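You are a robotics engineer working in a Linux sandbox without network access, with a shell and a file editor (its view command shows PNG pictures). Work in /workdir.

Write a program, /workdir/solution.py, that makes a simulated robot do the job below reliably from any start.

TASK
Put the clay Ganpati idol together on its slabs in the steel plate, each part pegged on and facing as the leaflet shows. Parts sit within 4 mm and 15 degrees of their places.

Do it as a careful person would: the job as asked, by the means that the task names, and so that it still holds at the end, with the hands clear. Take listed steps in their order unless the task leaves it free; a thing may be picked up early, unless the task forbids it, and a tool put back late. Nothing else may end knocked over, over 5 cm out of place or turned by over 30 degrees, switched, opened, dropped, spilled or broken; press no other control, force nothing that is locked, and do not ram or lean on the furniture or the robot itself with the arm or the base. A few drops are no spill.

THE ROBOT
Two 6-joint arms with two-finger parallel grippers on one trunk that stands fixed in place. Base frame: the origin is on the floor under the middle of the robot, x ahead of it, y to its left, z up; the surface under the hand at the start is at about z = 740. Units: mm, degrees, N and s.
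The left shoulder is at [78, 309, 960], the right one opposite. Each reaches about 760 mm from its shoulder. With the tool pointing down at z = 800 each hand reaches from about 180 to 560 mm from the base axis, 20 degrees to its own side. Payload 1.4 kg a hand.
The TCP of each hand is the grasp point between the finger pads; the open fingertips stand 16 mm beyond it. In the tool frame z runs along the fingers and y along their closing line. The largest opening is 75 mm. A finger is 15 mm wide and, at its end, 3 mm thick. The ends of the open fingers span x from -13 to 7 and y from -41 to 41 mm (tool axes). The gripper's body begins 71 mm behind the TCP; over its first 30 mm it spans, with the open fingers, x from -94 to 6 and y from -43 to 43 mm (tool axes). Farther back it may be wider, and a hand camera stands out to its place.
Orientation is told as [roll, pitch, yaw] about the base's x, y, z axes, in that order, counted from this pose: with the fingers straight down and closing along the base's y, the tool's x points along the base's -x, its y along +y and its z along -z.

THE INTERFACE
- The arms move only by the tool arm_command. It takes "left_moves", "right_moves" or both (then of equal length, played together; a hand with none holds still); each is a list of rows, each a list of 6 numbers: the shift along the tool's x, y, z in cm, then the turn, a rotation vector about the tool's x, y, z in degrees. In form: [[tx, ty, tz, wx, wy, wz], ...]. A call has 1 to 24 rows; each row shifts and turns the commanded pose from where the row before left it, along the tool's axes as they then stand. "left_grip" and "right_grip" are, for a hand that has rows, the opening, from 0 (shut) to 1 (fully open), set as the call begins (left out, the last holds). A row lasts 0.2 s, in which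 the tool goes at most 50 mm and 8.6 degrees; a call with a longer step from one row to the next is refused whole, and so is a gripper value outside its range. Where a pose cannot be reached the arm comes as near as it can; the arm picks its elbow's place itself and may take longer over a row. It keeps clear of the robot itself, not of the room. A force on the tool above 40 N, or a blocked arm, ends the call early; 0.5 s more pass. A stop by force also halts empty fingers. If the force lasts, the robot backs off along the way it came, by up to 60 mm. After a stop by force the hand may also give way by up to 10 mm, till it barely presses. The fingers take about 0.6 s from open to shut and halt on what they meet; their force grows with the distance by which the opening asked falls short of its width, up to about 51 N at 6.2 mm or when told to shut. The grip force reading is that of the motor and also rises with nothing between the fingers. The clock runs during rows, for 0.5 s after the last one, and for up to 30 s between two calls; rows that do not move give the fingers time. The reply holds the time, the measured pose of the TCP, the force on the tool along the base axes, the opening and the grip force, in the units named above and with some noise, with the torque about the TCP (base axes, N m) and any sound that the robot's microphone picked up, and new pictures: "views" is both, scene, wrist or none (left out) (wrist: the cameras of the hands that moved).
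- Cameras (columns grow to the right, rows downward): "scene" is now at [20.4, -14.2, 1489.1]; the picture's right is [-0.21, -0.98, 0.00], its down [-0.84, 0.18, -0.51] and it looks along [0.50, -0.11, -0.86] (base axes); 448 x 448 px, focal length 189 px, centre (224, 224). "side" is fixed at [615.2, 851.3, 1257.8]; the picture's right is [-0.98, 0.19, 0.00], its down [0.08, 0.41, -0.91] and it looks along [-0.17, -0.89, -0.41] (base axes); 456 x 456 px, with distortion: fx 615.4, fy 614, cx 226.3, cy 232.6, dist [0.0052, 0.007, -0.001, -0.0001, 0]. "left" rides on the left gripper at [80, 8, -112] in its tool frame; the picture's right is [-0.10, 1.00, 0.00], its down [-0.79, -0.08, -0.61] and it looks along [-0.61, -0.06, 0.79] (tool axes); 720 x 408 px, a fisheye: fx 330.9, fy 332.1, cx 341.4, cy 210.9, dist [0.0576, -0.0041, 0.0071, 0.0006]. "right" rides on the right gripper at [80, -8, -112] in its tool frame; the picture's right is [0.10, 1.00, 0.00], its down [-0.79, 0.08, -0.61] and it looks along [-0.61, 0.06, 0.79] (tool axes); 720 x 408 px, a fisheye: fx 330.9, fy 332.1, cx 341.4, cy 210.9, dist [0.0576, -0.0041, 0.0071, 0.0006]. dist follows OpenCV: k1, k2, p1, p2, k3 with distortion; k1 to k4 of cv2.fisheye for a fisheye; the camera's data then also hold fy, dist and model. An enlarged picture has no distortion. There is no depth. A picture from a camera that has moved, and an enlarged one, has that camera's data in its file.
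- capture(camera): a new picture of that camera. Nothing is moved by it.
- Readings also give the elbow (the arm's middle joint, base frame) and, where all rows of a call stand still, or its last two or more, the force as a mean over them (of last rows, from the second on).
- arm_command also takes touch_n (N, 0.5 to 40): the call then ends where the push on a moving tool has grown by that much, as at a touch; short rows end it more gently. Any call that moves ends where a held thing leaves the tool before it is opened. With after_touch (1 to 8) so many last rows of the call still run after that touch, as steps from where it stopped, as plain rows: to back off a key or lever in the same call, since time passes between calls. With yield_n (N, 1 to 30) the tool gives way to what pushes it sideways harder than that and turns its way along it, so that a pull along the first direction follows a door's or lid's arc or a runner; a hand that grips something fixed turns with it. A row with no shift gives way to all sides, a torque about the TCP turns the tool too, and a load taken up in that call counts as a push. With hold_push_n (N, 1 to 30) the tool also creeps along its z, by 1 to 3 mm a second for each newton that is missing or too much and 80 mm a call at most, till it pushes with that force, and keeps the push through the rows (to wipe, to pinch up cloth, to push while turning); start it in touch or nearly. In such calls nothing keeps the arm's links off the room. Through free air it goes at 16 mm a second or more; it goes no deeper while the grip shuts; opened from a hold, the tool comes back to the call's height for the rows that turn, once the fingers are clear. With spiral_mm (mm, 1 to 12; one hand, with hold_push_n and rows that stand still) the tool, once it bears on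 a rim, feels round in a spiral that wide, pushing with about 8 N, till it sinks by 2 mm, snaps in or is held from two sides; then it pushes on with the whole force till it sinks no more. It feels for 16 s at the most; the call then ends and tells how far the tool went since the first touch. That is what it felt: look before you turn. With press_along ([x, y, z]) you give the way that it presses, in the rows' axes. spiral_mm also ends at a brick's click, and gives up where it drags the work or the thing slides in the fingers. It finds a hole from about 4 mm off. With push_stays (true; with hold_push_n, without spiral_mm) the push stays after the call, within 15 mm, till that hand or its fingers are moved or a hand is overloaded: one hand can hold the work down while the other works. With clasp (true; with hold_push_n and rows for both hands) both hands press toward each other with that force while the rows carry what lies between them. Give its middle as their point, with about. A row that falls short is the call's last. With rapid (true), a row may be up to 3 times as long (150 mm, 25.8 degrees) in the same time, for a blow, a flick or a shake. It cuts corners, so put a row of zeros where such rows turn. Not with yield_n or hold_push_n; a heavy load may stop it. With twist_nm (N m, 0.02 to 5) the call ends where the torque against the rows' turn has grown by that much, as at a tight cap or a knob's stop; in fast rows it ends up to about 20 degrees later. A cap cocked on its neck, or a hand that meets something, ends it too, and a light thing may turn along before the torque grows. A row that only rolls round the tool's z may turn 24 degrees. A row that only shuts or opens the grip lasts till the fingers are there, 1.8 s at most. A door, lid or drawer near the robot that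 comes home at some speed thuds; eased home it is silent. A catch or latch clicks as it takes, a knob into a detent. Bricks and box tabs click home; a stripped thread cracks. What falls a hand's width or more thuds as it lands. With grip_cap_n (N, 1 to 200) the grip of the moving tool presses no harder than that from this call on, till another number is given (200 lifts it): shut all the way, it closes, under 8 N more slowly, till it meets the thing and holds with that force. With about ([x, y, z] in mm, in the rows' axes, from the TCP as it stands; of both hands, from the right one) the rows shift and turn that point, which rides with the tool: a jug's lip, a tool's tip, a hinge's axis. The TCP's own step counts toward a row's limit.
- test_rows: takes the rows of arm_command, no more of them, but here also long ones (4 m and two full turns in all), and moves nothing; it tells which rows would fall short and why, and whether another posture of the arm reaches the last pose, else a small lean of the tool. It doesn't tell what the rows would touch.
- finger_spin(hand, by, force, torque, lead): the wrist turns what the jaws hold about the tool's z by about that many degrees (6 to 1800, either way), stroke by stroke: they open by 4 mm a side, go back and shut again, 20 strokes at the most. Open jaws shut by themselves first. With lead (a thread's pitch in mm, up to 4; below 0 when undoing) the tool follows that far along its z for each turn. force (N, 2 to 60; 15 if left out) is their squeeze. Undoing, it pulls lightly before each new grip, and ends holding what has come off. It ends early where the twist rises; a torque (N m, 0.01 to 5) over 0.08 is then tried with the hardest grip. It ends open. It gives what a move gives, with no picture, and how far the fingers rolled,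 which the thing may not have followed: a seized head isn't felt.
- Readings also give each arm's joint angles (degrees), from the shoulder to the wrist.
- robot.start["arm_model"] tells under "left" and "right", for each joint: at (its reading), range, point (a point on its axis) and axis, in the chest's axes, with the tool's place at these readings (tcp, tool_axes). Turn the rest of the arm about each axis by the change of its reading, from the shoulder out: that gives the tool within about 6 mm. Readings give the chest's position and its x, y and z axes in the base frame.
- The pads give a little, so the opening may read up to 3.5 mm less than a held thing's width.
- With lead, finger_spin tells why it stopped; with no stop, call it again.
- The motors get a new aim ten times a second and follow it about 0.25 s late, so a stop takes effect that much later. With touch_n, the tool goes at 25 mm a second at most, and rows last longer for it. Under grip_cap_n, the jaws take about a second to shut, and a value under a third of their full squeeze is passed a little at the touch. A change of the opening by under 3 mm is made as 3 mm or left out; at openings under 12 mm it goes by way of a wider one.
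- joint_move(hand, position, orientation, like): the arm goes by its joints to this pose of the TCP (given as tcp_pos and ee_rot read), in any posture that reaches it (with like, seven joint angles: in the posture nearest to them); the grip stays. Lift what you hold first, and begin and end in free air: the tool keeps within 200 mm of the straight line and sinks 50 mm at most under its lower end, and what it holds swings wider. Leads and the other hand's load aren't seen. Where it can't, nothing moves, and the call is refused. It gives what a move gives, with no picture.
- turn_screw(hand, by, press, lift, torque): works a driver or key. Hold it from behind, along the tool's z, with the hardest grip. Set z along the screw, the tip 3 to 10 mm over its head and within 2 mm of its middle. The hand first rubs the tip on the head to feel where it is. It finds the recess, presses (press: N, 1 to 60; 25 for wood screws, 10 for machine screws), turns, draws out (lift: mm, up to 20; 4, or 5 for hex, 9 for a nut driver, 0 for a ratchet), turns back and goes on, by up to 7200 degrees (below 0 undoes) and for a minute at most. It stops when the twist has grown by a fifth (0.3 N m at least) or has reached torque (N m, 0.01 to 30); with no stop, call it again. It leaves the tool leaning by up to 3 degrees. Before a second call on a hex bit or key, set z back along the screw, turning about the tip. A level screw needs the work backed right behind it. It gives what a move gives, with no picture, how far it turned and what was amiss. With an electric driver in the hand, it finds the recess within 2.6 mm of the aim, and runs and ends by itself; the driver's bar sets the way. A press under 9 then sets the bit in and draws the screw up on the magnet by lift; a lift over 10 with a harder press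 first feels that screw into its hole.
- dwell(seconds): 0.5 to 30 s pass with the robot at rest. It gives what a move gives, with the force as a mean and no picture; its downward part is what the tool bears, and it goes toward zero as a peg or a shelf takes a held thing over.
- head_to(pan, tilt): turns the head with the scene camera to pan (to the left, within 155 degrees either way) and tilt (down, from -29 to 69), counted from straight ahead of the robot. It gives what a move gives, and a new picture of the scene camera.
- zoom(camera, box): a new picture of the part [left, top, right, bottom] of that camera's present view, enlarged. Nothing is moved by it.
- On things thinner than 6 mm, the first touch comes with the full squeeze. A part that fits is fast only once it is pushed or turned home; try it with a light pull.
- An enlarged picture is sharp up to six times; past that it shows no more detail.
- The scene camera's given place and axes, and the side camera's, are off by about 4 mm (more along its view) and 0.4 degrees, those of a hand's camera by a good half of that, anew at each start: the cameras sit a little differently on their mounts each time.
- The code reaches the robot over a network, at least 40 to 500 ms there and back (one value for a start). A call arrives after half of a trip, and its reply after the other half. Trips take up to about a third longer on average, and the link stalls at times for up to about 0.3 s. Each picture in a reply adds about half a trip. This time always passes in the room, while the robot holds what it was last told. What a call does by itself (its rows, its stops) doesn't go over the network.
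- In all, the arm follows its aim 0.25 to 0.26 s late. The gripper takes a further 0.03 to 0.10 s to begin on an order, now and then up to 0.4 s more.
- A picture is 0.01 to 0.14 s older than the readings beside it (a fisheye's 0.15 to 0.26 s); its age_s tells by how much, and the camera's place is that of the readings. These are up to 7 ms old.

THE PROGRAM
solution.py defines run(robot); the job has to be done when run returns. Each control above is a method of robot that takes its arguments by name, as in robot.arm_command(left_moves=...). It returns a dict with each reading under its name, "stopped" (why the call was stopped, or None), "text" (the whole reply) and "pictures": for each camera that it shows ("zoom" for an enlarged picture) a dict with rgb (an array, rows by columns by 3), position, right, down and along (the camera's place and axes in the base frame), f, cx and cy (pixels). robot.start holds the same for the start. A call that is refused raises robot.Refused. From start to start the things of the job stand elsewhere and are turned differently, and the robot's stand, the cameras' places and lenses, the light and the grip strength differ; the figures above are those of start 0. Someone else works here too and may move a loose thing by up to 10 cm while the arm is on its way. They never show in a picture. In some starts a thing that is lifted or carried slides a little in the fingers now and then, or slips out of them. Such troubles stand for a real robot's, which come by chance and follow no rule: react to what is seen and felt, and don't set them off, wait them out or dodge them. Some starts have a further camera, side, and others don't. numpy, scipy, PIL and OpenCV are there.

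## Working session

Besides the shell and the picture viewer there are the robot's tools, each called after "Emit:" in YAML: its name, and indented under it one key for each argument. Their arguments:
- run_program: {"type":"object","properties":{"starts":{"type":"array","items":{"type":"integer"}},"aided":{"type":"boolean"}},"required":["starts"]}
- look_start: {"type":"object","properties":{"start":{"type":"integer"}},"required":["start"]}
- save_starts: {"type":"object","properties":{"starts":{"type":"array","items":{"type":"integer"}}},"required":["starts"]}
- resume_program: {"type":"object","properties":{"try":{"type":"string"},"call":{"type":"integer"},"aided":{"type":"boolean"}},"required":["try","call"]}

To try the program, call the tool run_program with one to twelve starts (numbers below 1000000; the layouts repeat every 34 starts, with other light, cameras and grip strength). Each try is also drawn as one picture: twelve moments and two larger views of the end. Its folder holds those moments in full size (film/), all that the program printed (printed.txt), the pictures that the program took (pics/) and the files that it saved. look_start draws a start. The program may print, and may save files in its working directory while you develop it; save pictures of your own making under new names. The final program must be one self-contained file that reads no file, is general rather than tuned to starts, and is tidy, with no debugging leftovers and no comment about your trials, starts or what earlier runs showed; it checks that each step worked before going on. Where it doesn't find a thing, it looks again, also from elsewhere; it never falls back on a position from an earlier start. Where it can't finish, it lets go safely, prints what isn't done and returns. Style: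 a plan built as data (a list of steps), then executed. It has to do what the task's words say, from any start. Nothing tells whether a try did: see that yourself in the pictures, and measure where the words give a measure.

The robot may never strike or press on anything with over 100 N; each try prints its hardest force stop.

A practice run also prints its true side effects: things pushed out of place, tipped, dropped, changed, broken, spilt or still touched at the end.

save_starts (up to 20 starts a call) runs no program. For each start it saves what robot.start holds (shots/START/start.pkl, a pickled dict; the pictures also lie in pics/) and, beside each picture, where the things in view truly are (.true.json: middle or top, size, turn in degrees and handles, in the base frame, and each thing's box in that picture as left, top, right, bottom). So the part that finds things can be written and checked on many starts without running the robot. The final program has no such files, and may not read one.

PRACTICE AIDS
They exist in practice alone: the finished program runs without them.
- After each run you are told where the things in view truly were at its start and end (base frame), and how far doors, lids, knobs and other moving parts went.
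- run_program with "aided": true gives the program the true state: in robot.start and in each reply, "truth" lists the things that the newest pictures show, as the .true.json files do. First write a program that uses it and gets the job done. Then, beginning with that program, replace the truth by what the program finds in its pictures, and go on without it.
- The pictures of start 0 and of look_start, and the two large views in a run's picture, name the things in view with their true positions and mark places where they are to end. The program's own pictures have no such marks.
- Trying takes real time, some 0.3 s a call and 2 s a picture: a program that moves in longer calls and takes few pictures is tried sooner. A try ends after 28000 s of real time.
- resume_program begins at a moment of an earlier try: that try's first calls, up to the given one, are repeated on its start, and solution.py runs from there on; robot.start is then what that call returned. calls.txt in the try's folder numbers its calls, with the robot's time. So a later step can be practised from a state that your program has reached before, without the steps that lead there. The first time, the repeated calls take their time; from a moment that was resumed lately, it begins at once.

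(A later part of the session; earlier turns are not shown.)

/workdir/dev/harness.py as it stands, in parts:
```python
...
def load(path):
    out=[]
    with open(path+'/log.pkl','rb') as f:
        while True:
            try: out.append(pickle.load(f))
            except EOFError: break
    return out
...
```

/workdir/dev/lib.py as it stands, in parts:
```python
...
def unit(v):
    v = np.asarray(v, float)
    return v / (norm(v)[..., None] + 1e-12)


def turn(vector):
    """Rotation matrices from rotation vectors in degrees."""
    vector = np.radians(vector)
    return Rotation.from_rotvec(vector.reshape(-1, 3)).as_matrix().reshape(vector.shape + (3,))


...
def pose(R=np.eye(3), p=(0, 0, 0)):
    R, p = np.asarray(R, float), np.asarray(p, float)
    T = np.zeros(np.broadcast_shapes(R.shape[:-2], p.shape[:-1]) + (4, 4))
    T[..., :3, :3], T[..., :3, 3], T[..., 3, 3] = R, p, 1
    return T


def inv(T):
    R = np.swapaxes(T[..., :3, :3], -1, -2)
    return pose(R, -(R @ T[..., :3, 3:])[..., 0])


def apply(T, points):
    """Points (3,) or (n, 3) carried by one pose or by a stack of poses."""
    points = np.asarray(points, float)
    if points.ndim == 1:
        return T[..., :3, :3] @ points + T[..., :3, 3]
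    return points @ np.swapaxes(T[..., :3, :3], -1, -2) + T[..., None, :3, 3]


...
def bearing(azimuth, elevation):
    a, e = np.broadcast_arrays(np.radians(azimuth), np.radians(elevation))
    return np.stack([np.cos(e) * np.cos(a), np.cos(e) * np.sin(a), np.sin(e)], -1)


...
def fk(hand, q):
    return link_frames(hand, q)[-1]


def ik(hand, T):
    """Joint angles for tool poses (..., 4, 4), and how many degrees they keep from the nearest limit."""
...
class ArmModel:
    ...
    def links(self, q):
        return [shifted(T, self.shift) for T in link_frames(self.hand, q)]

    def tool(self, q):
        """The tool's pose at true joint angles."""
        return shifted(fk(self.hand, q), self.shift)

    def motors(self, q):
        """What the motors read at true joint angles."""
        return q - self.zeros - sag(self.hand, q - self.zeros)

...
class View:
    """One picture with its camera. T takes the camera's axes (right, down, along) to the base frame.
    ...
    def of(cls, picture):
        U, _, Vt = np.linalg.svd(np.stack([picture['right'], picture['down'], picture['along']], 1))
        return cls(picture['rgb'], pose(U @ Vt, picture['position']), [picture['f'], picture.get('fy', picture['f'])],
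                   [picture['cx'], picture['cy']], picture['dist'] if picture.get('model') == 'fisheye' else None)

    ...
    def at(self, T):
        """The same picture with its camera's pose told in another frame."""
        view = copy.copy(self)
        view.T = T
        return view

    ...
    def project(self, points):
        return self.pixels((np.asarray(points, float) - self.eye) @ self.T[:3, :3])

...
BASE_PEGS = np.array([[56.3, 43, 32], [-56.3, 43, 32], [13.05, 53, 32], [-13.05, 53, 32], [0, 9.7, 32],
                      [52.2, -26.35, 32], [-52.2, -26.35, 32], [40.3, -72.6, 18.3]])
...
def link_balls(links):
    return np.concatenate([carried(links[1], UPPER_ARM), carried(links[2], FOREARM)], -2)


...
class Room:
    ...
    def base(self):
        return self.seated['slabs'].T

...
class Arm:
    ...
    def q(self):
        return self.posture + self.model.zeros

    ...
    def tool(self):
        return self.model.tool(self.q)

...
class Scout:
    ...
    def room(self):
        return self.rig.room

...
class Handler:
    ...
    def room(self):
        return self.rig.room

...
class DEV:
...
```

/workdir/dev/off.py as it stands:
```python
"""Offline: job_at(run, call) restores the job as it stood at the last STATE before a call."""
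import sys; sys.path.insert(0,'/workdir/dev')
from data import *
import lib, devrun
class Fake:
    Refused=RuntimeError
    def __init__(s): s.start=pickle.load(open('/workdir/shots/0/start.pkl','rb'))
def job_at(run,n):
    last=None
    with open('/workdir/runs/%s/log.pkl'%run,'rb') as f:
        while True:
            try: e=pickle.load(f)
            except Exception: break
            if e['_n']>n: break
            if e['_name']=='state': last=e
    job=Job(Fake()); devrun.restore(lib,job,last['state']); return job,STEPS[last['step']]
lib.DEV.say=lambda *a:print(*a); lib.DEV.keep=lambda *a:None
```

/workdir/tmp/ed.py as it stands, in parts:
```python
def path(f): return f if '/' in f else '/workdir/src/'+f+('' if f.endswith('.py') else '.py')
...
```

```bash
cd /workdir && cat src/20_kinematics.py src/62_routes.py
```

```text
# ======================================================================== kinematics

SHOULDER = {'left': np.array([60.0, 300.0, 960.0]), 'right': np.array([60.0, -300.0, 960.0])}
JOINTS = ((2, (0, 0, 0)), (1, (20, 0, 0)), (1, (0, 0, 264)), (1, (245, 0, 60)), (2, (74, 0, 0)), (0, (0, 0, 0)))
LIMITS = np.array([[-148, 148], [-88, 118], [2, 175], [-88, 88], [-88, 88], [-118, 118.0]])
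FLANGE = pose([[0, 0, 1], [0, 1, 0], [-1, 0, 0]], (166.3, 0, -44))
DOWN = np.diag([-1.0, 1.0, -1.0])
LINK_MASSES = ((1, (0, 0, 132), 1.5), (2, (130, 0, 50), 1.0), (3, (50, 0, 20), 0.45), (4, (10, 0, 0), 0.4),
               (5, (70, 0, 0), 0.7))
HOME_JOINTS = np.array([0, 11, 109, 60, 0, 0.0])
STRETCHED = 26.0


def link_frames(hand, q):
    """Frames of the six links and of the tool for joint angles (..., 6)."""
    q = np.radians(np.asarray(q, float) - [0, 0, 90, 0, 0, 0])
    T, frames = pose(p=SHOULDER[hand]), []
    for k, (axis, offset) in enumerate(JOINTS):
        J = pose(p=np.broadcast_to(offset, q.shape[:-1] + (3,)))
        i, j = (axis + 1) % 3, (axis + 2) % 3
        J[..., i, i] = J[..., j, j] = np.cos(q[..., k])
        J[..., j, i] = np.sin(q[..., k])
        J[..., i, j] = -J[..., j, i]
        T = T @ J
        frames.append(T)
    return frames + [T @ FLANGE]


def fk(hand, q):
    return link_frames(hand, q)[-1]


def ik(hand, T):
    """Joint angles for tool poses (..., 4, 4), and how many degrees they keep from the nearest limit."""
    R, p = T[..., :3, :3], T[..., :3, 3]
    w = p - 166.3 * R[..., 2] - 44 * R[..., 0] - SHOULDER[hand]
    q1 = np.arctan2(w[..., 1], w[..., 0])
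    M = R @ FLANGE[:3, :3].T
    c, s = np.cos(q1)[..., None], np.sin(q1)[..., None]
    n0, n1, n2 = c * M[..., 0, :] + s * M[..., 1, :], c * M[..., 1, :] - s * M[..., 0, :], M[..., 2, :]
    q5 = np.arcsin(np.clip(n1[..., 0], -1, 1))
    q6 = np.arctan2(-n1[..., 2], n1[..., 1])
    pitch = np.arctan2(-n2[..., 0], n0[..., 0])
    r = np.hypot(w[..., 0], w[..., 1]) - 20 - 74 * np.cos(pitch)
    h = w[..., 2] + 74 * np.sin(pitch)
    upper, fore = 264.0, np.hypot(245, 60)
    cos_bend = (r * r + h * h - upper ** 2 - fore ** 2) / (2 * upper * fore)
    bend = np.arccos(np.clip(cos_bend, -1, 1))
    q2 = np.arctan2(r, h) - np.arctan2(fore * np.sin(bend), upper + fore * np.cos(bend))
    q3 = bend + np.arctan2(60, 245)
    q4 = (pitch - q2 - q3 + 1.5 * np.pi) % (2 * np.pi) - np.pi
    q = np.degrees(np.stack([q1, q2, q3, q4, q5, q6], -1))
    margin = np.minimum(q - LIMITS[:, 0], LIMITS[:, 1] - q).min(-1)
    stretch = np.where(cos_bend < 1, np.degrees(bend) - 12, -12 - 100 * (cos_bend - 1))
    return q, np.minimum(margin, stretch)


def gravity(hand, q, masses):
    """The torques at the joints from masses (link, centre, kg)."""
    frames, torque = link_frames(hand, q), np.zeros(np.shape(q))
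    for link, centre, mass in masses:
        for j, (axis, _) in enumerate(JOINTS[:link + 1]):
            lever = apply(frames[link], centre) - frames[j][..., :3, 3]
            torque[..., j] += 0.00981 * mass * np.cross(lever, frames[j][..., :3, axis])[..., 2]
    return torque


def sag(hand, q):
    """How far the links hang off their motors' angles under their own weight, in degrees."""
    torque = gravity(hand, q, LINK_MASSES)
    return (torque * [0, 0.059, 0.025, 0.40, 0.50, 0] + np.tanh(torque / 0.05) * [0, 0, 0, 0.10, 0.11, 0]
            + (q - HOME_JOINTS) * [0, 0.0037, 0.0052, 0.0039, 0.0022, 0] + [0, -0.56, 0.08, 0.23, 0, 0])


def backlash(lag):
    """How far the links trail their motors, from how far the motors trail their command."""
    return np.clip(lag, -0.4, 0.4) * [-0.38, -0.07, 0, 0, 0, 0] + np.tanh(lag / 0.05) * [0, 0, 0, 0, 0.03, -0.07]


def read_pose(reply, hand):
    R = Rotation.from_euler('xyz', reply[hand + '_ee_rot'], degrees=True).as_matrix() @ DOWN
    return pose(R, reply[hand + '_tcp_pos'])


class ArmModel:
    """Where an arm truly is. Its errors: six joint zeros, a shift of the shoulder, the seat of the camera."""
    SPREAD = np.array([0.5, 0.35, 0.4, 2.4, 2.0, 2.5, 1.3, 1.3, 1.3, 0.12, 0.12, 0.12, 1.3, 1.3, 3.4])

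    def __init__(self, hand, nominal_mount):
        self.hand, self.nominal_mount = hand, nominal_mount
        self.set(np.zeros(15))

    def set(self, errors):
        self.errors, self.zeros = errors, errors[:6]
        home = fk(self.hand, [HOME_JOINTS, HOME_JOINTS + self.zeros])[:, :3, 3]
        self.shift = errors[6:9] + home[0] - home[1] + [0, 1.1 * SIDE[self.hand], 1.5]
        self.mount = self.nominal_mount @ nudge(errors[9:])

    def links(self, q):
        return [shifted(T, self.shift) for T in link_frames(self.hand, q)]

    def tool(self, q):
        """The tool's pose at true joint angles."""
        return shifted(fk(self.hand, q), self.shift)

    def motors(self, q):
        """What the motors read at true joint angles."""
        return q - self.zeros - sag(self.hand, q - self.zeros)

    def solve(self, T):
        """True joint angles for true tool poses, and the margin that the motors then keep from their limits."""
        q, margin = ik(self.hand, shifted(T, -self.shift))
        motors = q - self.zeros
        limit = np.minimum(motors - LIMITS[:, 0], LIMITS[:, 1] - motors).min(-1)
        return q, np.minimum(np.minimum(limit, motors[..., 2] - STRETCHED), margin + 2)


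# ======================================================================== how a part gets to its place

LIFT = 45 * Z
EASY = 7.0


@dataclass
class Route:
    """What to do with a part held in one of some grasps: 'seat' it, 'rest' it or 'pass' it on, with the tool at a pose.

    To pass it, the other hand takes it in the grasp given by onward, at a width."""
    cost: float
    grasp: int
    action: str
    tool: np.ndarray
    onward: np.ndarray = None
    width: float = 0.0


def seat_choices(kind, seat):
    """The poses (n, 1, 4, 4) in which a part can go onto its peg, and their costs.

    The halo stands farthest off; it may lean forward till it is let go."""
    if kind is HALO:
        leans = np.array([[0], [1.5], [3]])
        return seat @ pose(rot(X, leans), kind.hole) @ pose(p=np.negative(kind.hole)), 3 * leans
    seats = alike_poses(kind, seat)[:, None]
    return seats, np.minimum(angle(seats[..., :3, 1], seat[:3, 1]) / 4, 5) * (kind is BELLY)


class Planner:
    """Weighs the ways to bring a piece to the seat of a step: at once, by way of the table, or from hand to hand.

    The grasps that were tried before cost more, and so does a change of grasp with each of them.
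    If daring, it also weighs grasps that are apt to slip. With keep_off, the piece is only to be put aside, clear of
    those bodies."""

    def __init__(self, arms, room, step, piece, tried, daring=False, keep_off=None):
        self.arms, self.room, self.piece, self.kind, self.keep_off = arms, room, piece, step.kind, keep_off
        self.step, self.lift = step, LIFT[2] * room.way_out(piece)
        self.lying, self.obstacles, self.finals = room.resting(piece), room.obstacles(piece), {}
        self.detour, self.daring, self.begun = 2.0 + 2 * len(tried), daring, Counter()
        self.grasps, self.widths, self.costs = self.ways_to_hold(self.obstacles)
        for grasp in tried:
            self.costs += 4 * np.any([resemble(self.grasps, alike) for alike in alike_poses(step.kind, grasp)], 0)
        self.seats, self.seat_costs = seat_choices(step.kind, room.seat(step))
        self.way_out = -(step.length + 25) * room.seat(step)[:3, :3] @ step.kind.way_in
        self.placings = {arm: self.placing(arm, self.grasps, self.widths, slack=11) for arm in arms}

    def placing(self, arm, grasps, widths, grace=0.0, slack=0.0):
        return Visits(arm, self.seats @ inv(grasps), widths, self.seat_costs, TO_LEAVE, self.way_out, self.obstacles,
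                      grace, slack)

    def ways_to_hold(self, obstacles):
        """The piece's poses in the tool's axes, the widths there, and their costs."""
        piece, arm = Piece(self.kind, self.lying), min(self.arms, key=lambda arm: norm(self.piece.centre - SHOULDER[arm.hand]))
        grasps, widths, costs = map(np.array, zip(*grasps_of(self.kind, self.piece.T[2, :3])))
        sound = slipperiness(piece, grasps, widths) < 100
        found = [*zip(grasps[sound], widths[sound], costs[sound]),
                 *makeshift_grasps(arm, piece, grasps[sound], self.lift, obstacles)]
        grasps, widths, costs = map(np.array, zip(*found))
        costs = np.where(costs < (70 if self.daring else 30), costs + slipperiness(piece, grasps, widths), np.inf)
        return grasps[costs < 100], widths[costs < 100], costs[costs < 100]

    def picks(self, arm, grasps, widths, obstacles):
        tools = alike_poses(self.kind, self.lying)[:, None] @ inv(grasps)
        return Visits(arm, tools, widths, 0, TO_TAKE, self.lift, obstacles)

    def final_grasps(self, arm):
        if arm not in self.finals:
            self.finals[arm] = varied(self.placings[arm], self.grasps, self.costs, 70)
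        return self.finals[arm]

    def first_grasp(self):
        """The arm that is to take the piece where it lies, the piece's pose in its tool and the width there, or None."""
        picks = {arm: self.picks(arm, self.grasps, self.widths, self.obstacles) for arm in self.arms}
        options = [(cost, arm, grasp) for arm in self.arms if self.keep_off is None
                   for grasp, cost in zip(*cheapest([picks[arm], self.placings[arm]], 1, self.costs))]
        log('direct', [(round(cost, 1), arm.hand) for cost, arm, _ in options])  # dev
        if min((cost for cost, _, _ in options), default=np.inf) > EASY + self.detour:
            for arm in self.arms:
                chosen, costs = varied(picks[arm], self.grasps, self.costs, 70)
                routes = self.detours(arm, self.grasps[chosen], self.widths[chosen], costs) if len(chosen) else []
                options += [(route.cost, arm, chosen[route.grasp]) for route in routes]
                log('detours', arm.hand, len(chosen), [(round(route.cost, 1), route.action) for route in routes])  # dev
        if options:
            _, arm, grasp = min(options, key=lambda option: option[0])
            return arm, inv(picks[arm].best(grasp)) @ self.lying, self.widths[grasp]
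        return None

    def hindrance(self):
        """The loose part that keeps the hands from this piece, and the bodies of the arm that would take it; or None."""
        near = [other for other in self.room.loose if 0 < norm(other.centre - self.piece.centre) < 280]
        obstacles = self.room.obstacles(self.piece, *near)
        grasps, widths, costs = self.ways_to_hold(obstacles)
        for arm in self.arms:
            picks, options = self.picks(arm, grasps, widths, obstacles), []
            for grasp, cost in zip(*cheapest([picks], 20, costs)):
                q = arm.solve(backed(picks.best(grasp), np.array([0, 18, STAND_OFF])))[0]
                blocking = [other for other in near if arm.leeway(q, widths[grasp] + TO_TAKE, [other]).min() < 1]
                if blocking:
                    options.append((cost + 10 * len(blocking), blocking[0], arm.obstacles(picks.best(grasp))))
            if options:
                return min(options, key=lambda option: option[0])[1:]
        return None

    def onward(self, arm):
        """The best route for the piece as the arm holds it. If that is not known for sure, it has to be set down.

        An action costs more with each time that the arm has begun it in vain."""
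        def cost(route):
            return route.cost + 6 * self.begun[arm, route.action]

        G, width = arm.load.T[None], np.array([arm.gap + 1.5])
        placing = self.placing(arm, G, width, 1.5, 6)
        routes = [Route(total, 0, 'seat', placing.best(0)) for total in cheapest([placing])[1] if self.keep_off is None]
        if not arm.load.sure:
            routes = list(self.by_table(arm, G, width, np.zeros(1), 1.5))
        elif not routes or cost(routes[0]) > EASY + self.detour:
            routes += self.detours(arm, G, width, np.zeros(1), 1.5)
        log('onward', [(round(cost(route), 1), route.action) for route in routes])  # dev
        route = min(routes, key=cost, default=Route(0, 0, 'rest', self.lying @ inv(arm.load.T)))
        self.begun[arm, route.action] += 1
        return route

    def detours(self, arm, grasps, widths, costs, grace=0.0):
        routes = list(self.by_table(arm, grasps, widths, costs, grace))
        return routes + list(self.by_hand(arm, grasps, widths, costs, grace) if self.keep_off is None else [])

    def rests(self):
        """Poses in which the piece can be left at the free spots: upright, or as it lay."""
        solid, boards, yaws = self.kind.solid, self.room.boards, rot(Z, np.arange(0, 360, 30))
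        axes = [] if self.kind is TRUNK else list(yaws[:max(12 // self.kind.alike, 1)])
        if self.lying[2, 2] < 0.75 or self.kind is TRUNK:
            axes += list(yaws @ self.lying[:3, :3])
        rests = np.reshape([set_down(self.kind, pose(R, spot - R @ solid.centre), boards)
                            for spot in self.room.free_spots(self.piece, self.keep_off or []) for R in axes], (-1, 4, 4))
        balls = carried(rests, balls_round(solid, 6))
        standing = [*self.room.furniture, self.room.rim, *self.room.pieces(self.piece), *(self.keep_off or [])]
        return rests[(clearance(standing, balls) > 8) & (np.ptp(level_at(boards, balls[..., :3]), axis=1) == 0)]

    def by_table(self, arm, grasps, widths, costs, grace):
        """Routes to a rest from which an arm can seat the piece, and at a high cost one to any rest."""
        def visits(arm, grasps, widths, costs, turns):
            tools = turns[:, None] @ inv(grasps)[:, None]
            return Visits(arm, tools.reshape(-1, len(rests), 4, 4), np.tile(widths, len(turns))[:, None],
                          np.tile(costs, len(turns))[:, None], TO_TAKE, LIFT, self.obstacles, grace)

        rests = self.rests()
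        if len(rests):
            upright, turns = rests[:, 2, 2] > 0.99, alike_poses(self.kind, rests, 12)
            leave = visits(arm, grasps, widths, costs, np.where(upright[:, None, None], turns, rests))
            ring = rests[:, None, :3, 3] + 55 * bearing(np.arange(0, 360, 30), 0)
            cramped = (np.ptp(level_at(self.room.boards, ring), axis=1) > 0) | self.room.in_plate(ring).any(1)
            base = self.detour + 1.5 * cramped + (6 + 4 * cramped) * (upright & (self.kind in (EAR, HALO)))
            options = [cheapest([leave], 1, base + 30 + abs(rests[:, 1, 3]) / 50)]
            for taker in self.arms:
                chosen, onward = (a[:240 // (2 + len(turns))] for a in self.final_grasps(taker))
                if len(chosen):
                    options.append(cheapest([leave, visits(taker, self.grasps[chosen], self.widths[chosen], onward, turns)],
                                            1, base))
            for columns, totals in options:
                for k, cost in zip(columns, totals):
                    yield Route(cost, leave.cost[:, k].argmin() % len(grasps), 'rest', leave.best(k))

    def by_hand(self, giver, grasps, widths, costs, grace):
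        """A route by way of the other hand. An ear is not taken edge to edge, since it would shoot out."""
        chosen, onward = self.final_grasps(giver.other)
        others, other_widths = self.grasps[chosen], self.widths[chosen]
        total = self.detour + 2 + costs[:, None] + onward
        total[(angle(grasps[:, None, 2, :3], others[:, 2, :3]) < 70) | (other_widths > 30) & (self.kind is EAR)] = np.inf
        taker = np.concatenate([carried(inv(others), balls) for balls in
                                (finger_balls(other_widths), finger_balls(other_widths + TO_TAKE), wrist_balls(False))], 1)
        for row, G, width in zip(total, grasps, widths):
            apart = np.flatnonzero(np.isfinite(row))
            gaps = clearance(hand_bodies(inv(G), width) + hand_bodies(inv(G), width + TO_TAKE)[1:], taker[apart], 10)
            row[apart] += crowding(gaps - 2 + grace)
        for _ in range(12):
            if not np.isfinite(total).any():
                break
            i, j = np.unravel_index(total.argmin(), total.shape)
            for cost, tool in self.meetings(giver, grasps[i], others[j]):
                yield Route(total[i, j] + cost, i, 'pass', tool, others[j], other_widths[j])
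                return
            total[np.outer(angle(grasps[:, 2, :3], grasps[i, 2, :3]) < 20, angle(others[:, 2, :3], others[j, 2, :3]) < 20)] = np.inf

    def meetings(self, giver, grasp, other):
        """Poses of the giver's tool at which the other hand can take the piece, with their costs; the best first."""
        nearest = self.room.base[0, 3] - 140
        places = RANDOM.uniform((nearest, -200, 830), (520, 220, 960), (7000, 3))
        poses = pose(Rotation.random(len(places), RANDOM).as_matrix(), places)
        tools = {giver: poses @ inv(grasp), giver.other: poses @ inv(other)}
        margin = np.min([arm.solve(backed(T, back))[1] for arm, T in tools.items() for back in (0, STAND_OFF)], 0)
        costs = (12 / np.maximum(margin, 1) + self.room.in_plate(places, 20) + (places[:, 2] - 850) / 100
                 + np.maximum(nearest + 60 - places[:, 0], 0) / 50)
        for k in np.argsort(costs + 100 * (margin < 6))[:min((margin >= 6).sum(), 40)]:
            postures = {arm: arm.solve(backed(T[k], np.array([0, STAND_OFF])))[0] for arm, T in tools.items()}
            if all(arm.allowed(q).all() and arm.leeway(q, 50, self.obstacles + arm.other.obstacles(tools[arm.other][k])[:1],
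                                                       False).min() > 8 for arm, q in postures.items()):
                yield costs[k], tools[giver][k]
```

```bash
cd /workdir && cat > tmp/sh4.py <<'E'
import sys; sys.path.insert(0,'/workdir/dev')
from off import *
lib.DEV.say=lambda *a:None
run='025_start58'; E=load('/workdir/runs/'+run)
job,st=job_at(run,3128); arm=job.rig.arms[1]
aim=arm.aim
print('aim q',ik('right',aim)[0].round(),'motors',arm.motors.round())
for e in E:
    if e['_name']=='arm_command' and 3125<e['_n']<=3129 and 'right_moves' in e['_args']:
        print(e['_n'],e['right_joint angles'],e['text'][:100])
        for r in e['_args']['right_moves']:
            aim=aim@pose(turn(np.array(r[3:])),10*np.array(r[:3])); q=ik('right',aim)[0]
            b=link_balls(arm.model.links(q))
            print('  ',q.round(),aim[:3,3].round(),'low',(b[:,2]-b[:,3]).min().round())
E
python tmp/sh4.py
```

```text
aim q [ 29.  38.  99.  -8.  61. 111.] motors [ 28.  38.  99.  -7.  61. 110.]Traceback (most recent call last):
  File "/workdir/tmp/sh4.py", line 10, in <module>
    print(e['_n'],e['right_joint angles'],e['text'][:100])
                                          ~^^^^^^^^
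KeyError: 'text'
```

```bash
cd /workdir && sed -i "s/,e\['text'\]\[:100\]//" tmp/sh4.py && python tmp/sh4.py
```

```text
aim q [ 29.  38.  99.  -8.  61. 111.] motors [ 28.  38.  99.  -7.  61. 110.]
3127 [49.5, 35.3, 0.0, 52.4, -29.0, 20.5, 114.5]
   [ 29.  38.  97.  -8.  61. 110.] [418.  87. 979.] low 962.0
   [ 30.  38.  95.  -9.  62. 111.] [417.  99. 998.] low 962.0
   [ 32.  37.  91. -11.  63. 111.] [ 413.  113. 1024.] low 962.0
   [ 33.  37.  88. -13.  63. 111.] [ 408.  126. 1049.] low 962.0
   [ 35.  37.  85. -14.  64. 112.] [ 401.  138. 1075.] low 962.0
   [ 36.  37.  82. -16.  64. 112.] [ 392.  148. 1100.] low 963.0
   [ 37.  36.  79. -17.  65. 112.] [ 381.  158. 1125.] low 963.0
   [ 39.  36.  75. -19.  66. 113.] [ 368.  166. 1151.] low 963.0
   [ 40.  36.  72. -20.  66. 113.] [ 355.  172. 1175.] low 963.0
   [ 42.  36.  69. -22.  67. 113.] [ 339.  177. 1200.] low 963.0
   [ 43.  36.  66. -23.  67. 113.] [ 323.  180. 1223.] low 963.0
   [ 45.  35.  63. -25.  68. 114.] [ 305.  182. 1247.] low 963.0
   [ 46.  35.  59. -27.  68. 114.] [ 287.  182. 1269.] low 964.0
   [ 48.  35.  56. -28.  69. 114.] [ 268.  180. 1291.] low 964.0
   [ 49.  35.  54. -29.  70. 115.] [ 252.  178. 1308.] low 964.0
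   [ 49.  35.  52. -30.  70. 115.] [ 244.  176. 1316.] low 964.0
3129 [35.3, 106.1, 0.0, 16.2, -79.6, 71.2, 116.7]
   [ 49.  36.  52. -32.  69. 116.] [ 253.  181. 1311.] low 963.0
   [ 48.  40.  50. -36.  66. 118.] [ 271.  191. 1301.] low 961.0
   [ 48.  44.  48. -41.  64. 118.] [ 293.  201. 1286.] low 957.0
   [ 47.  49.  46. -46.  61. 118.] [ 315.  210. 1270.] low 954.0
   [ 46.  54.  43. -52.  58. 118.] [ 337.  215. 1252.] low 950.0
   [ 45.  59.  41. -57.  54. 118.] [ 357.  218. 1232.] low 946.0
   [ 44.  64.  38. -63.  51. 118.] [ 377.  218. 1211.] low 941.0
   [ 43.  69.  36. -69.  48. 118.] [ 394.  214. 1189.] low 936.0
   [ 42.  74.  34. -74.  45. 118.] [ 409.  207. 1165.] low 931.0
   [ 41.  79.  31. -80.  41. 118.] [ 422.  197. 1142.] low 926.0
   [ 40.  84.  29. -86.  38. 118.] [ 431.  185. 1118.] low 907.0
   [ 39.  88.  27. -88.  36. 118.] [ 444.  177. 1093.] low 878.0
   [ 38.  92.  25. -88.  33. 118.] [ 459.  173. 1069.] low 852.0
   [ 38.  96.  23. -88.  31. 118.] [ 472.  167. 1045.] low 825.0
   [ 37. 100.  21. -88.  28. 118.] [ 484.  160. 1020.] low 799.0
   [ 36. 104.  19. -88.  26. 118.] [495. 151. 995.] low 774.0
   [ 35. 107.  18. -88.  24. 118.] [505. 142. 969.] low 749.0
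   [ 35. 111.  16. -88.  21. 118.] [514. 131. 944.] low 724.0
   [ 34. 114.  14. -88.  19. 118.] [520. 122. 924.] low 705.0
   [ 34. 115.  15. -88.  18. 118.] [522. 117. 914.] low 696.0
```

```bash
cd /workdir && python - <<'E'
import json
t=json.load(open('shots/0/pics/000_side.true.json'))
print(json.dumps(t)[:900])
E
cat dev/data.py | head -40; sed -n 1,128p src/42_shapes.py | grep -n -A8 "def bolster\|def modak\|def ear\|def finger\|def slabs"
```

```text
{"time_s": 0.0, "things": [{"name": "idol base", "centre": [475.0, -196.0, 760.0], "size": [300.0, 300.0, 40.0], "yaw": -89.0, "tilt": 0, "foot_top_z": [740.0, 780.0], "box": [116, 215, 276, 287]}, {"name": "belly ball", "centre": [478.0, 40.0, 780.0], "size": [56.0, 56.0, 56.0], "yaw": -90.0, "tilt": 0, "foot_top_z": [752.0, 808.0], "box": [198, 280, 234, 318]}, {"name": "chest piece", "centre": [479.0, -447.0, 773.0], "size": [81.0, 44.0, 42.0], "yaw": -78.0, "tilt": 0, "foot_top_z": [752.0, 794.0], "box": [168, 179, 189, 205]}, {"name": "right leg", "centre": [274.0, 16.0, 759.0], "size": [65.0, 70.0, 34.0], "yaw": 156.0, "tilt": 25, "foot_top_z": [726.0, 793.0], "box": [316, 276, 354, 309]}, {"name": "blessing arm", "centre": [333.0, 289.0, 764.0], "size": [23.0, 64.0, 48.0], "yaw": 82.0, "tilt": 0, "foot_top_z": [740.0, 788.0], "box": [340, 382, 394, 418]}, {"name": "bolster", "cent
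import sys,pickle,time; sys.path.insert(0,'/workdir/dev')
from lib import *
from mont import mont
np.set_printoptions(precision=1,suppress=True,linewidth=200)
STARTS=[0,1,3,4,5,6,7,10,14,15,17,19]
KIND={1:'belly',2:'chest',3:'rleg',4:'bless',5:'bolster',6:'ear',7:'lleg',8:'open',9:'bolster',10:'ear',11:'head',12:'trunk',13:'crown',14:'modak',15:'mouse',16:'halo'}
def mkview(d,img=True): return View(cv2.imdecode(d['png'],1) if img else None,d['T'],d['f'],d['c'])
def start_data(s):
    D=pickle.load(open(f'/workdir/tmp/views_{s}.pkl','rb')); t=D['truth']; o=t[8]
    c=np.array(o['centre'])+rot(Z,o['yaw']+90)@[236,-13,0]
    D['truth']=t+[dict(name='halo',centre=[c[0],c[1],831],yaw=o['yaw'],tilt=0)]
    return D
def upright(v,c,half,size=300,up=Z):
    c=np.asarray(c,float); z=unit(c-v.eye); R=frame(z,np.cross(z,up))
    f=size/2/half*norm(c-v.eye); K=np.array([[f,0,size/2-.5],[0,f,size/2-.5],[0,0,1]]); K0=np.array([[v.f[0],0,v.c[0]-.5],[0,v.f[1],v.c[1]-.5],[0,0,1]])
    im=cv2.warpPerspective(cv2.GaussianBlur(v.rgb,(0,0),max(.3,v.f[0]/f*.4)),K@R.T@v.T[:3,:3]@np.linalg.inv(K0),(size,size))
    return View(im,pose(R,v.eye),f,(size/2,size/2))
def load(path):
    out=[]
    with open(path+'/log.pkl','rb') as f:
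        while True:
            try: out.append(pickle.load(f))
            except (EOFError,pickle.UnpicklingError): break
    return out
def vw(e,k=None):
    p=e['pictures'][k or next(iter(e['pictures']))]; return View.of({**p,'rgb':cv2.imdecode(p['rgb'],1)})
47:def bolster(p):
48-    p = mirror(p, X)
49-    roll = blend(2, limb(p, (0, 0, -1.0, 11.6), (11.7, 0, -1.0, 12.2)), egg(p, (23.7, 0, -0.8), (1.8, 2, 2)))
50-    return trim(2, roll, -21 / 2 - p[..., 2])
51-
52-
53:def ear(p):
54-    root = limb(p, (-13.2, 0, -22, 7.8), (-13.8, 0, 6.0, 6.8))
55-    flap = rounded(2, egg(p * [1, 0, 1], (2.7, 0, 0.3), (19.2, 20, 21.8)), abs(p[..., 1]) - 2.5)
56-    return trim(2, blend(2, root, flap), -22 - p[..., 2])
57-
58-
59-def head(p):
60-    p = mirror(p, X)
61-    skull = blend(3, egg(p, (0, 2.1, -8.2), (22.6, 23.9, 25.9)), egg(p, (8.7, -8.2, 3.1), (9.5, 10.0, 9.5)))
--
83:def modak(p):
84-    return lathe(p, (13 / 2, -11), (9.5, -7.8), (9.6, -1.7), (6.2, 4.4), (1.2, 10.8))
85-
86-
87-def mouse(p):
88-    body = egg(p, (4.6, 0.7, -2.3), (14.2, 9.2, 10.6))
89-    snout = limb(p, (-7.7, 0.7, 2.9, 6.6), (-18.3, 0.7, 3.8, 2.2))
90-    ears = egg(mirror(p - (0, 0.7, 0), Y), (-6.6, 4.8, 8.8), (1.1, 2.7, 3.1))
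91-    tail = limb(p, (16.7, 0.8, -6.3, 2), (20.2, -2.5, -7.4, 1.4), (16.4, -7.1, -7.2, 1.3), (8.8, -8.7, -7.3, 1.5))
--
102:def slabs(p):
103-    """The two slabs with their pegs; z counts from the table."""
104-    half = mirror(p, X)
105-    x, y, z = np.moveaxis(half, -1, 0)
106-    upper = rounded(7.6, rounded(20.2, x - 85.7, abs(y - 7.4) - 60.8), abs(z - 19) - 8)
107-    lower = rounded(6.6, rounded(20.3, x - 100.2, abs(y + 5.0) - 85.1), abs(z - 8.1) - 6.7)
108-    return union(upper, lower, peg(half, (56.4, 43.7, 27.0)), peg(half, (13.1, 53.7, 27.3)), peg(half, (0, 10.4, 27.4)),
109-                 peg(half, (52.4, -25.9, 27.6)), peg(p, (40.4, -72.3, 12.4)))
110-
--
114:def finger(p):
115-    """A finger whose pad lies at y = 0."""
116-    x, y, z = np.moveaxis(p, -1, 0)
117-    side = outline(x, z, [(7.0, 16.0), (-4.0, 16.0), (-47.0, -29.0), (-66.0, -44.0), (-85, -50), (-94, -53), (-94, -62),
118-                          (7.0, -62)])
119-    back = outline(y, z, [(0, 16), (3.0, 16), (6.5, -8), (22.0, -52), (22.0, -62), (0, -62)])
120-    return rounded(0.3, side, back)
121-
122-
```

```bash
cd /workdir && cat src/54_grasps.py; sed -n 60,91p src/30_camera.py
```

```text
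# ======================================================================== ways to hold a part

STAND_OFF = 50.0
TO_TAKE, TO_LEAVE = 12.0, 7.0
PINCH, HALO_DISC = np.array([1.0, 0, 6]), np.array([0, 0.4, 27.6])
ON_THE_PAD = np.array([[1, 0, 1], [1, 0, 7], [1, 0, 11], [1, 0, 13.5], [5, 0, 12]])
FINGER_CORNERS = np.array([[7, 2, 16, 0], [-4, 2, 16, 0], [7, 22, -55, 0], [-47, 13, -29, 0], [-90, 20, -55, 0.0]])
WRIST_CORES = np.array([[-80, 30, -74, 14], [-80, -30, -74, 14], [-8, 30, -74, 14], [-8, -30, -74, 14], [87, 0, -121.5, 14],
                        *WRIST_MOTORS])


@functools.cache
def pinches(kind):
    """Pairs of spots on a part's skin that flat pads can squeeze, with the line of each squeeze and its cost."""
    solid = kind.solid
    random = np.random.default_rng(0)
    starts, normals = np.split(random.choice(np.c_[solid.points, solid.normals], 16000), 2, 1)
    lines = normals + random.normal(0, 0.1, normals.shape)
    lines[abs(lines[:, 2]) < 0.12, 2] = 0
    lines = unit(lines)
    ends = starts - 2 * lines
    for _ in range(24):
        ends += solid.distance(ends)[:, None] * lines
    across = bearing(*np.meshgrid(np.arange(0, 180, 6), np.arange(-75, 76, 15))).reshape(-1, 3)
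    upper = starts[starts[:, 2] > starts[:, 2].min() + 5]
    extremes = np.array([upper[[(upper @ line).argmax(), (upper @ line).argmin()]] for line in across])
    skews = np.r_[angle(normals, lines) + angle(solid.slope(ends), -lines), 1.5 * angle(extremes[:, 0] - extremes[:, 1], across)]
    spots, lines = np.r_[np.stack([starts, ends], 1), extremes][skews < 28], np.r_[lines, across][skews < 28]
    skews = skews[skews < 28]
    middles, widths = spots.mean(1), np.einsum('ij,ij->i', spots[:, 0] - spots[:, 1], lines)
    ring = 2.2 * bearing(np.arange(0, 360, 45), 0) @ np.swapaxes(frame(lines, [1, 0.3, 0.2]), 1, 2)
    sharp = solid.distance(spots[:, :, None] + ring[:, None]).max(2)
    lever = abs(np.einsum('ij,ij->i', kind.hole - middles, np.cross(lines, kind.way_in)))
    costs = ((skews / 12) ** 2 + (norm(np.cross(solid.centroid - middles, lines)) / (6 + solid.radius / 3)) ** 2
             + (lever / 14) ** 2 + 2 * np.minimum(sharp.max(1), 1) ** 2)
    good = (widths > 4) & (widths < 63) & (sharp.min(1) < 1)
    return spots[good], lines[good], widths[good], costs[good]


def spread_pinches(kind, up):
    """The best pinch of each neighbourhood; those come first that are level as the part lies or as it will stand."""
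    spots, lines, widths, costs = pinches(kind)
    turns, middles = rot(Z, np.arange(kind.alike) * 360 / kind.alike), spots.mean(1)
    ranks = np.where(costs < 10, costs + np.minimum(12 * abs(lines @ np.c_[Z, up]).min(1), 2.5), np.inf)
    while np.isfinite(ranks.min()):
        k = ranks.argmin()
        yield spots[k], lines[k], widths[k], costs[k]
        for R in turns:
            near = norm(middles - R @ middles[k]) < 2 + kind.solid.radius / (4 if abs(lines[k, 2]) > 0.8 or kind is HALO else 8)
            ranks[near & (abs(lines @ R @ lines[k]) > 0.96)] = np.inf


def on_the_pad(x, z):
    return (x < 5.5) & (z < 14.5) & (z - x < 18)


def grasps_of(kind, up):
    """Poses of a part in the tool's axes in which the fingers can take it, with the width and the cost of each.

    up is the way up in the part's axes as it lies."""
    swing, flip = (a.ravel() for a in np.meshgrid(np.arange(0, 360, 12), [0, 180]))
    in_tool = pose((rot(Z, flip) @ rot(Y, swing))[:, None], ON_THE_PAD).reshape(-1, 4, 4)
    skin, found = thinned(kind.solid.points, 2500), []
    for spots, line, width, cost in spread_pinches(kind, up):
        to_pinch = inv(pose(frame(line, -up if abs(line @ up) < 0.9 else up[[1, 2, 0]])[:, [1, 2, 0]], spots.mean(0)))
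        points, (x, _, z) = apply(to_pinch, skin), apply(in_tool @ to_pinch, spots).T
        fits = on_the_pad(x, z).all(0)
        edges = (z.max(0) / 10) ** 4 + (np.maximum(x.max(0), 0) / 4.4) ** 4
        fits &= WRIST.solid.distance(apply(in_tool, points[:150])).min(1) > 9
        points = mirror(apply(in_tool, points[abs(points[:, 1]) > width / 2 - 1][:300]), Y) - Y * width / 2
        for spare, least in ((3, 0.5), (TO_TAKE, 2.5)):
            fits &= FINGER.solid.distance(points - Y * spare / 2).min(1, initial=9) > least
        edges += np.maximum(3 - FINGER.solid.distance(points[:, points[0, :, 1] > 2]).min(1, initial=3), 0)
        found += [(G @ to_pinch, width, cost + edge) for G, edge in zip(in_tool[fits], edges[fits])]
    return found


def slipperiness(piece, grasps, widths):
    """What it costs that a part is apt to turn or slip in grasps.

    The trunk slips when held by its tail. The heavy halo needs the pads well inside its disc; pinched askew, it turns
    the board that it is pegged on."""
    pads = apply(inv(grasps), PINCH)
    if piece.kind is TRUNK:
        return 5 * (widths < 6.5) + (np.minimum(pads[:, 2] + 15, 0) / 12) ** 2
    if piece.kind is not HALO:
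        return 25 * (widths < 6.5) * (piece.kind is not EAR)
    x, _, z = (pads - HALO_DISC).T
    sound = (abs(grasps[:, 1, 1]) > 0.95) & (np.hypot(x, z) < 42)
    skew = np.degrees(np.arccos(np.minimum(abs(grasps[:, 1, 1]), 1)))
    return np.where(sound, (x / 15) ** 2 + (skew / 4) ** 2, 25 if piece.T[2, 2] < 0.75 else 200)


def squared(kind, grasp):
    """A part's pose in the tool's axes once the pads have shut on it: the halo's flat faces turn into them."""
    if kind is not HALO or abs(grasp[1, 1]) < 0.95:
        return grasp
    grasp = turned(grasp, np.degrees(np.cross(grasp[:3, 1] * np.sign(grasp[1, 1]), Y)), PINCH)
    return shifted(grasp, -apply(grasp, HALO_DISC)[1] * Y)


def alike_poses(kind, T, most=ROUND):
    """The poses (alike, ..., 4, 4) in which a part looks as it does at T."""
    count = min(kind.alike, most)
    return np.array([T @ pose(rot(Z, 360 * k / count)) for k in range(count)])


def backed(tools, distance):
    return tools @ pose(p=-np.multiply.outer(distance, Z))


def crowding(gaps):
    """What it costs to come so near to something with the fingers."""
    return np.where(gaps > 0.3, 9 / (np.clip(gaps, 0, 8) + 1) - 1, np.inf)


class Visits:
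    """What it costs an arm to take or leave a part with its tool at each pose of a table; a column's rows are choices.

    The empty hand comes or goes along its fingers, opened by spare; the loaded one by lift. Costs are first told by
    reach and posture alone; check() adds what the nearness of obstacles costs, which may be undercut by grace.
    Postures cost more that leave the joints less than slack to make up for a part that turns in the fingers."""

    def __init__(self, arm, tools, widths, costs, spare, lift, obstacles, grace=0.0, slack=0.0):
        self.arm, self.tools, self.spare, self.lift, self.obstacles = arm, tools, spare, lift, obstacles
        self.widths, self.grace = np.broadcast_to(widths, tools.shape[:2]), grace
        self.cost, self.checked = np.full(tools.shape[:2], np.inf), np.zeros(tools.shape[:2], bool)
        near = (norm(tools[..., :3, 3] - SHOULDER[arm.hand]) < 780) & (tools[..., 2, 3] - 100 * tools[..., 2, 2] > TABLE)
        for cells in np.array_split(np.argwhere(near), 1 + near.sum() // 4000):
            T = tools[tuple(cells.T)]
            q, margin = arm.solve(np.array([T, shifted(T, lift), backed(T, STAND_OFF)]))
            cells, T, elbow, margin = (a[margin.min(0) > 2.5] for a in (cells, T, q[0, :, 2], margin.min(0)))
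            corners = FINGER_CORNERS + np.multiply.outer(self.widths[tuple(cells.T)] + spare, [[0, 0.5, 0, 0]])
            clear = np.min([clearance(obstacles, carried(T, balls), 1)
                            for balls in (corners, corners * [1, -1, 1, 1], WRIST_CORES)], 0) > 0.9 - grace
            posture = 9 / np.maximum(margin, 1) + np.maximum(slack - margin, 0) + (angle(T[:, :3, 2], -Z) / 60) ** 2 + 3 * T[:, 2, 1] ** 2
            self.cost[tuple(cells.T)] = np.where(clear, posture + (np.maximum(70 - elbow, 0) / 20) ** 2, np.inf)
        self.cost += costs

    def check(self, rows, columns):
        new = ~self.checked[rows, columns] & np.isfinite(self.cost[rows, columns])
        self.checked[rows, columns] = True
        rows, columns = rows[new], columns[new]
        for spare, back, lift in ((1, 0, 0), (0, 0, 0), (1, 18, 0), (0, 0, 0.4), (1, STAND_OFF, 0), (0, 0, 1)):
            q = self.arm.solve(shifted(backed(self.tools[rows, columns], back), lift * self.lift))[0]
            gaps = self.arm.leeway(q, self.widths[rows, columns] + spare * self.spare, self.obstacles)
            self.cost[rows, columns] += np.where(self.arm.allowed(q), crowding(gaps + self.grace) / 4, np.inf)
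            clear = np.isfinite(self.cost[rows, columns])
            rows, columns = rows[clear], columns[clear]

    def best(self, column):
        return self.tools[self.cost[:, column].argmin(), column]


def cheapest(visits, count=1, costs=0.0):
    """The columns that cost least for all visits together, and their costs."""
    for _ in range(40):
        total = costs + sum(visit.cost.min(0) for visit in visits)
        order = np.argsort(total)[:np.isfinite(total).sum()]
        known = np.all([visit.checked[visit.cost[:, order].argmin(0), order] for visit in visits], 0)
        if known[:count].all():
            break
        for visit in visits:
            rows = np.argsort(visit.cost[:, order[~known][:32]], 0)[:1 + 32 // (~known).sum()]
            visit.check(rows.ravel(), np.resize(order[~known][:32], rows.size))
    return order[known][:count], total[order[known][:count]]


def resemble(grasps, grasp):
    return ((np.einsum('ijk,jk', grasps[:, :3, :3], grasp[:3, :3]) > 2.9)
            & (norm(inv(grasps)[:, :3, 3] - inv(grasp)[:3, 3]) < 10))


def varied(visits, grasps, costs, count):
    """The cheapest of the grasps for a visit, leaving out those that are much like a cheaper one; and their costs."""
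    costs, chosen, totals = costs.copy(), [], []
    while len(chosen) < count and len((batch := cheapest([visits], 30, costs))[0]):
        for k, total in zip(*batch):
            if np.isfinite(costs[k]):
                chosen, totals = chosen + [k], totals + [total]
                costs[resemble(grasps, grasps[k])] = np.inf
    return np.array(chosen, int), np.array(totals)


def squeezed(solid, skin, grasp):
    """A grasp centred on what lies between the fingers, with its width and cost. skin holds points and their normals.

    The flat faces of the halo turn into the pads when they are pinched askew."""
    points = apply(grasp, skin[:, :3])
    covered = np.flatnonzero(on_the_pad(points[:, 0], points[:, 2]))
    if len(covered) < 20 or WRIST.solid.distance(points[:150]).min() < 9:
        return grasp, 0.0, np.inf
    ends = covered[np.argsort(points[covered, 1])][[[0, 1, 2, 3], [-1, -2, -3, -4]]]
    spots, normals = points[ends].mean(1), skin[ends, 3:].mean(1) @ grasp[:3, :3].T
    line = spots[1] - spots[0]
    if solid is HALO.solid and abs(grasp[1, 1]) > 0.95:
        line = grasp[:3, 1] * line[1] / grasp[1, 1]
    skew = max(angle([-normals[0], normals[1], Y], line).max(), angle(normals[1] - normals[0], Y))
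    lever = norm(np.cross(points.mean(0) - spots.mean(0), unit(line))) / (6 + solid.radius / 3)
    cost = 6 + (skew / 9) ** 2 + lever ** 2 + 30 * (skew > 25) + 100 * (not 4 < line[1] < 63)
    return shifted(grasp, -spots[:, 1].mean() * Y), line[1], cost


def makeshift_grasps(arm, piece, usual, lift, obstacles):
    """Like grasps_of, for a part that is hard to get at: poses that the arm can take are tried, and the best varied.

    The first ones are the usual grasps set askew, and poses that point away from the shoulder."""
    solid, outward, count = piece.solid, piece.centre - SHOULDER[arm.hand], 40000
    spread = RANDOM.choice([0.3, 1], count)
    axes = (rot(Z, np.degrees(np.arctan2(outward[1], outward[0])) + spread * RANDOM.laplace(0, 40, count))
            @ rot(Y, spread * RANDOM.triangular(-43, 0, 52, count) - 52) @ DOWN @ rot(Z, RANDOM.laplace(0, 20, count)))
    tools = RANDOM.permutation(np.r_[
        pose(axes, apply(piece.T, RANDOM.choice(solid.points, count)) - axes @ [3, 0, 12]),
        RANDOM.choice(alike_poses(piece.kind, piece.T), count) @ inv(RANDOM.choice(usual, count))
        @ nudge(RANDOM.normal(0, (10, 6, 10, 2, 1, 3), (count, 6)))])
    skin, found = thinned(np.c_[solid.points, solid.normals], 3000), []
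    for _ in range(4):
        tools = tools[np.isfinite(Visits(arm, tools[None], 0, 0, 0, lift, obstacles).cost[0])][:800]
        if not len(tools):
            break
        grasps, widths, costs = map(np.array, zip(*(squeezed(solid, skin, grasp) for grasp in inv(tools) @ piece.T)))
        totals = costs + slipperiness(piece, grasps, widths)
        visits = Visits(arm, piece.T @ inv(grasps)[None], widths, totals, TO_TAKE, lift, obstacles)
        best = np.argsort(visits.cost[0])[:120]
        visits.check(0 * best, best)
        found += [(grasps[k], widths[k], costs[k]) for k in best if visits.cost[0, k] < np.inf]
        parents = tools[np.argsort(np.minimum(visits.cost[0] + 20 * ~visits.checked[0], totals + 40))[:40]]
        tools = RANDOM.choice(parents, 6000) @ nudge(RANDOM.normal(0, (3, 2, 4, 2, 1, 2), (6000, 6)))
    return found

    def on_level(self, uv, z):
        d = self.rays(uv)
        return self.eye + d * ((z - self.eye[2]) / d[..., 2:])

    def scale(self, point):
        """Pixels to the millimetre at a point."""
        return self.f[0] / norm(np.asarray(point, float) - self.eye)

    def shows(self, uv, border=2):
        return ((uv > border) & (uv < np.array(self.rgb.shape[1::-1]) - border)).all(-1)

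    def covers(self, uv):
        """Which of some pixels lie well within what the camera saw."""
        inside = self.shows(uv, 4)
        inside[inside] = self.maps[2][tuple(uv[inside].astype(int).T[::-1])]
        return inside

    def repaint(self, other, image=None):
        """Another view's picture, or a map laid over that, as this camera sees it from the same place."""
        mine, its = (np.array([[v.f[0], 0, v.c[0] - 0.5], [0, v.f[1], v.c[1] - 0.5], [0, 0, 1]]) for v in (self, other))
        return cv2.warpPerspective(other.rgb if image is None else image,
                                   mine @ self.T[:3, :3].T @ other.T[:3, :3] @ np.linalg.inv(its), self.rgb.shape[1::-1])

    def facing(self, centre, radius, scale):
        """The picture as a camera at the same place would take it that looks straight at a point."""
        half = int(radius * scale)
        view = View(np.zeros((2 * half, 2 * half, 3), np.uint8), pose(frame(centre - self.eye, self.T[:3, 0]), self.eye),
                    scale * norm(centre - self.eye), (half, half))
        view.hand, view.hidden_by = self.hand, self.hidden_by
        view.rgb = view.repaint(self, cv2.GaussianBlur(self.rgb, (0, 0), max(0.3, 0.35 * self.f[0] / view.f[0])))
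        return view
```

```bash
cd /workdir && cat > tmp/rim1.py <<'E'
import sys; sys.path.insert(0,'/workdir/dev')
from off import *
import json,glob
lib.DEV.say=lambda *a:None
run='025_start57'; E=load('/workdir/runs/'+run)
job,st=job_at(run,400); base=job.room.base
zs=[e for e in E if e['_name']=='zoom' and e['_args']['camera']!='scene'][:20]
files=sorted(glob.glob(f'/workdir/runs/{run}/pics/*zoom*.png')); print(len(files),files[:2],zs[0].keys())
ims=[]
for f in files[:140]:
    j=json.load(open(f[:-4]+'.json'))
    p=np.array(j['position'])
    if p[2]>1400: continue
    v=View.of({**j,'rgb':cv2.imread(f)[...,::-1].copy()})
    hand='left' if len(ims)<10 else 'right'
    arm=job.rig.arms[hand=='right']; arm.motors=ik(hand,v.T@inv(arm.model.nominal_mount))[0]; arm.aim=fk(hand,arm.motors)
    v=v.at(arm.tool@arm.model.mount); el=np.degrees(np.arcsin(unit(v.eye-base[:3,3])[2]))
    im=v.rgb.copy()
    for r,z,c in ((150,12,(255,0,0)),(150,20,(0,255,0)),(150,28,(0,0,255))):
        for uv in v.project(apply(base,r*bearing(np.arange(0,360,3),0)+z*Z)): cv2.circle(im,tuple(np.int32(uv*16-8)),16,c,-1,cv2.LINE_AA,4)
    for uv in v.project(apply(base,BASE_PEGS)): cv2.circle(im,tuple(np.int32(uv*16-8)),20,(255,0,255),-1,cv2.LINE_AA,4)
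    ims.append((el,cv2.resize(im,(760,760))))
    if len(ims)>=20: break
ims.sort(key=lambda e:e[0]); print([round(e[0]) for e in ims])
cv2.imwrite('/workdir/tmp/a.png',np.concatenate([ims[0][1],ims[2][1]],1)[...,::-1])
E
python tmp/rim1.py
```

```text
464 ['/workdir/runs/025_start57/pics/012_zoom.png', '/workdir/runs/025_start57/pics/013_zoom.png'] dict_keys(['stopped', '1.72 times; it has an f, cx and cy of its own', '_name', '_args', '_n', 'pictures'])
[8, 10, 12, 18, 26, 31, 31, 34, 36, 36, 37, 40, 40, 40, 45, 50, 53, 60, 64, 73]
```

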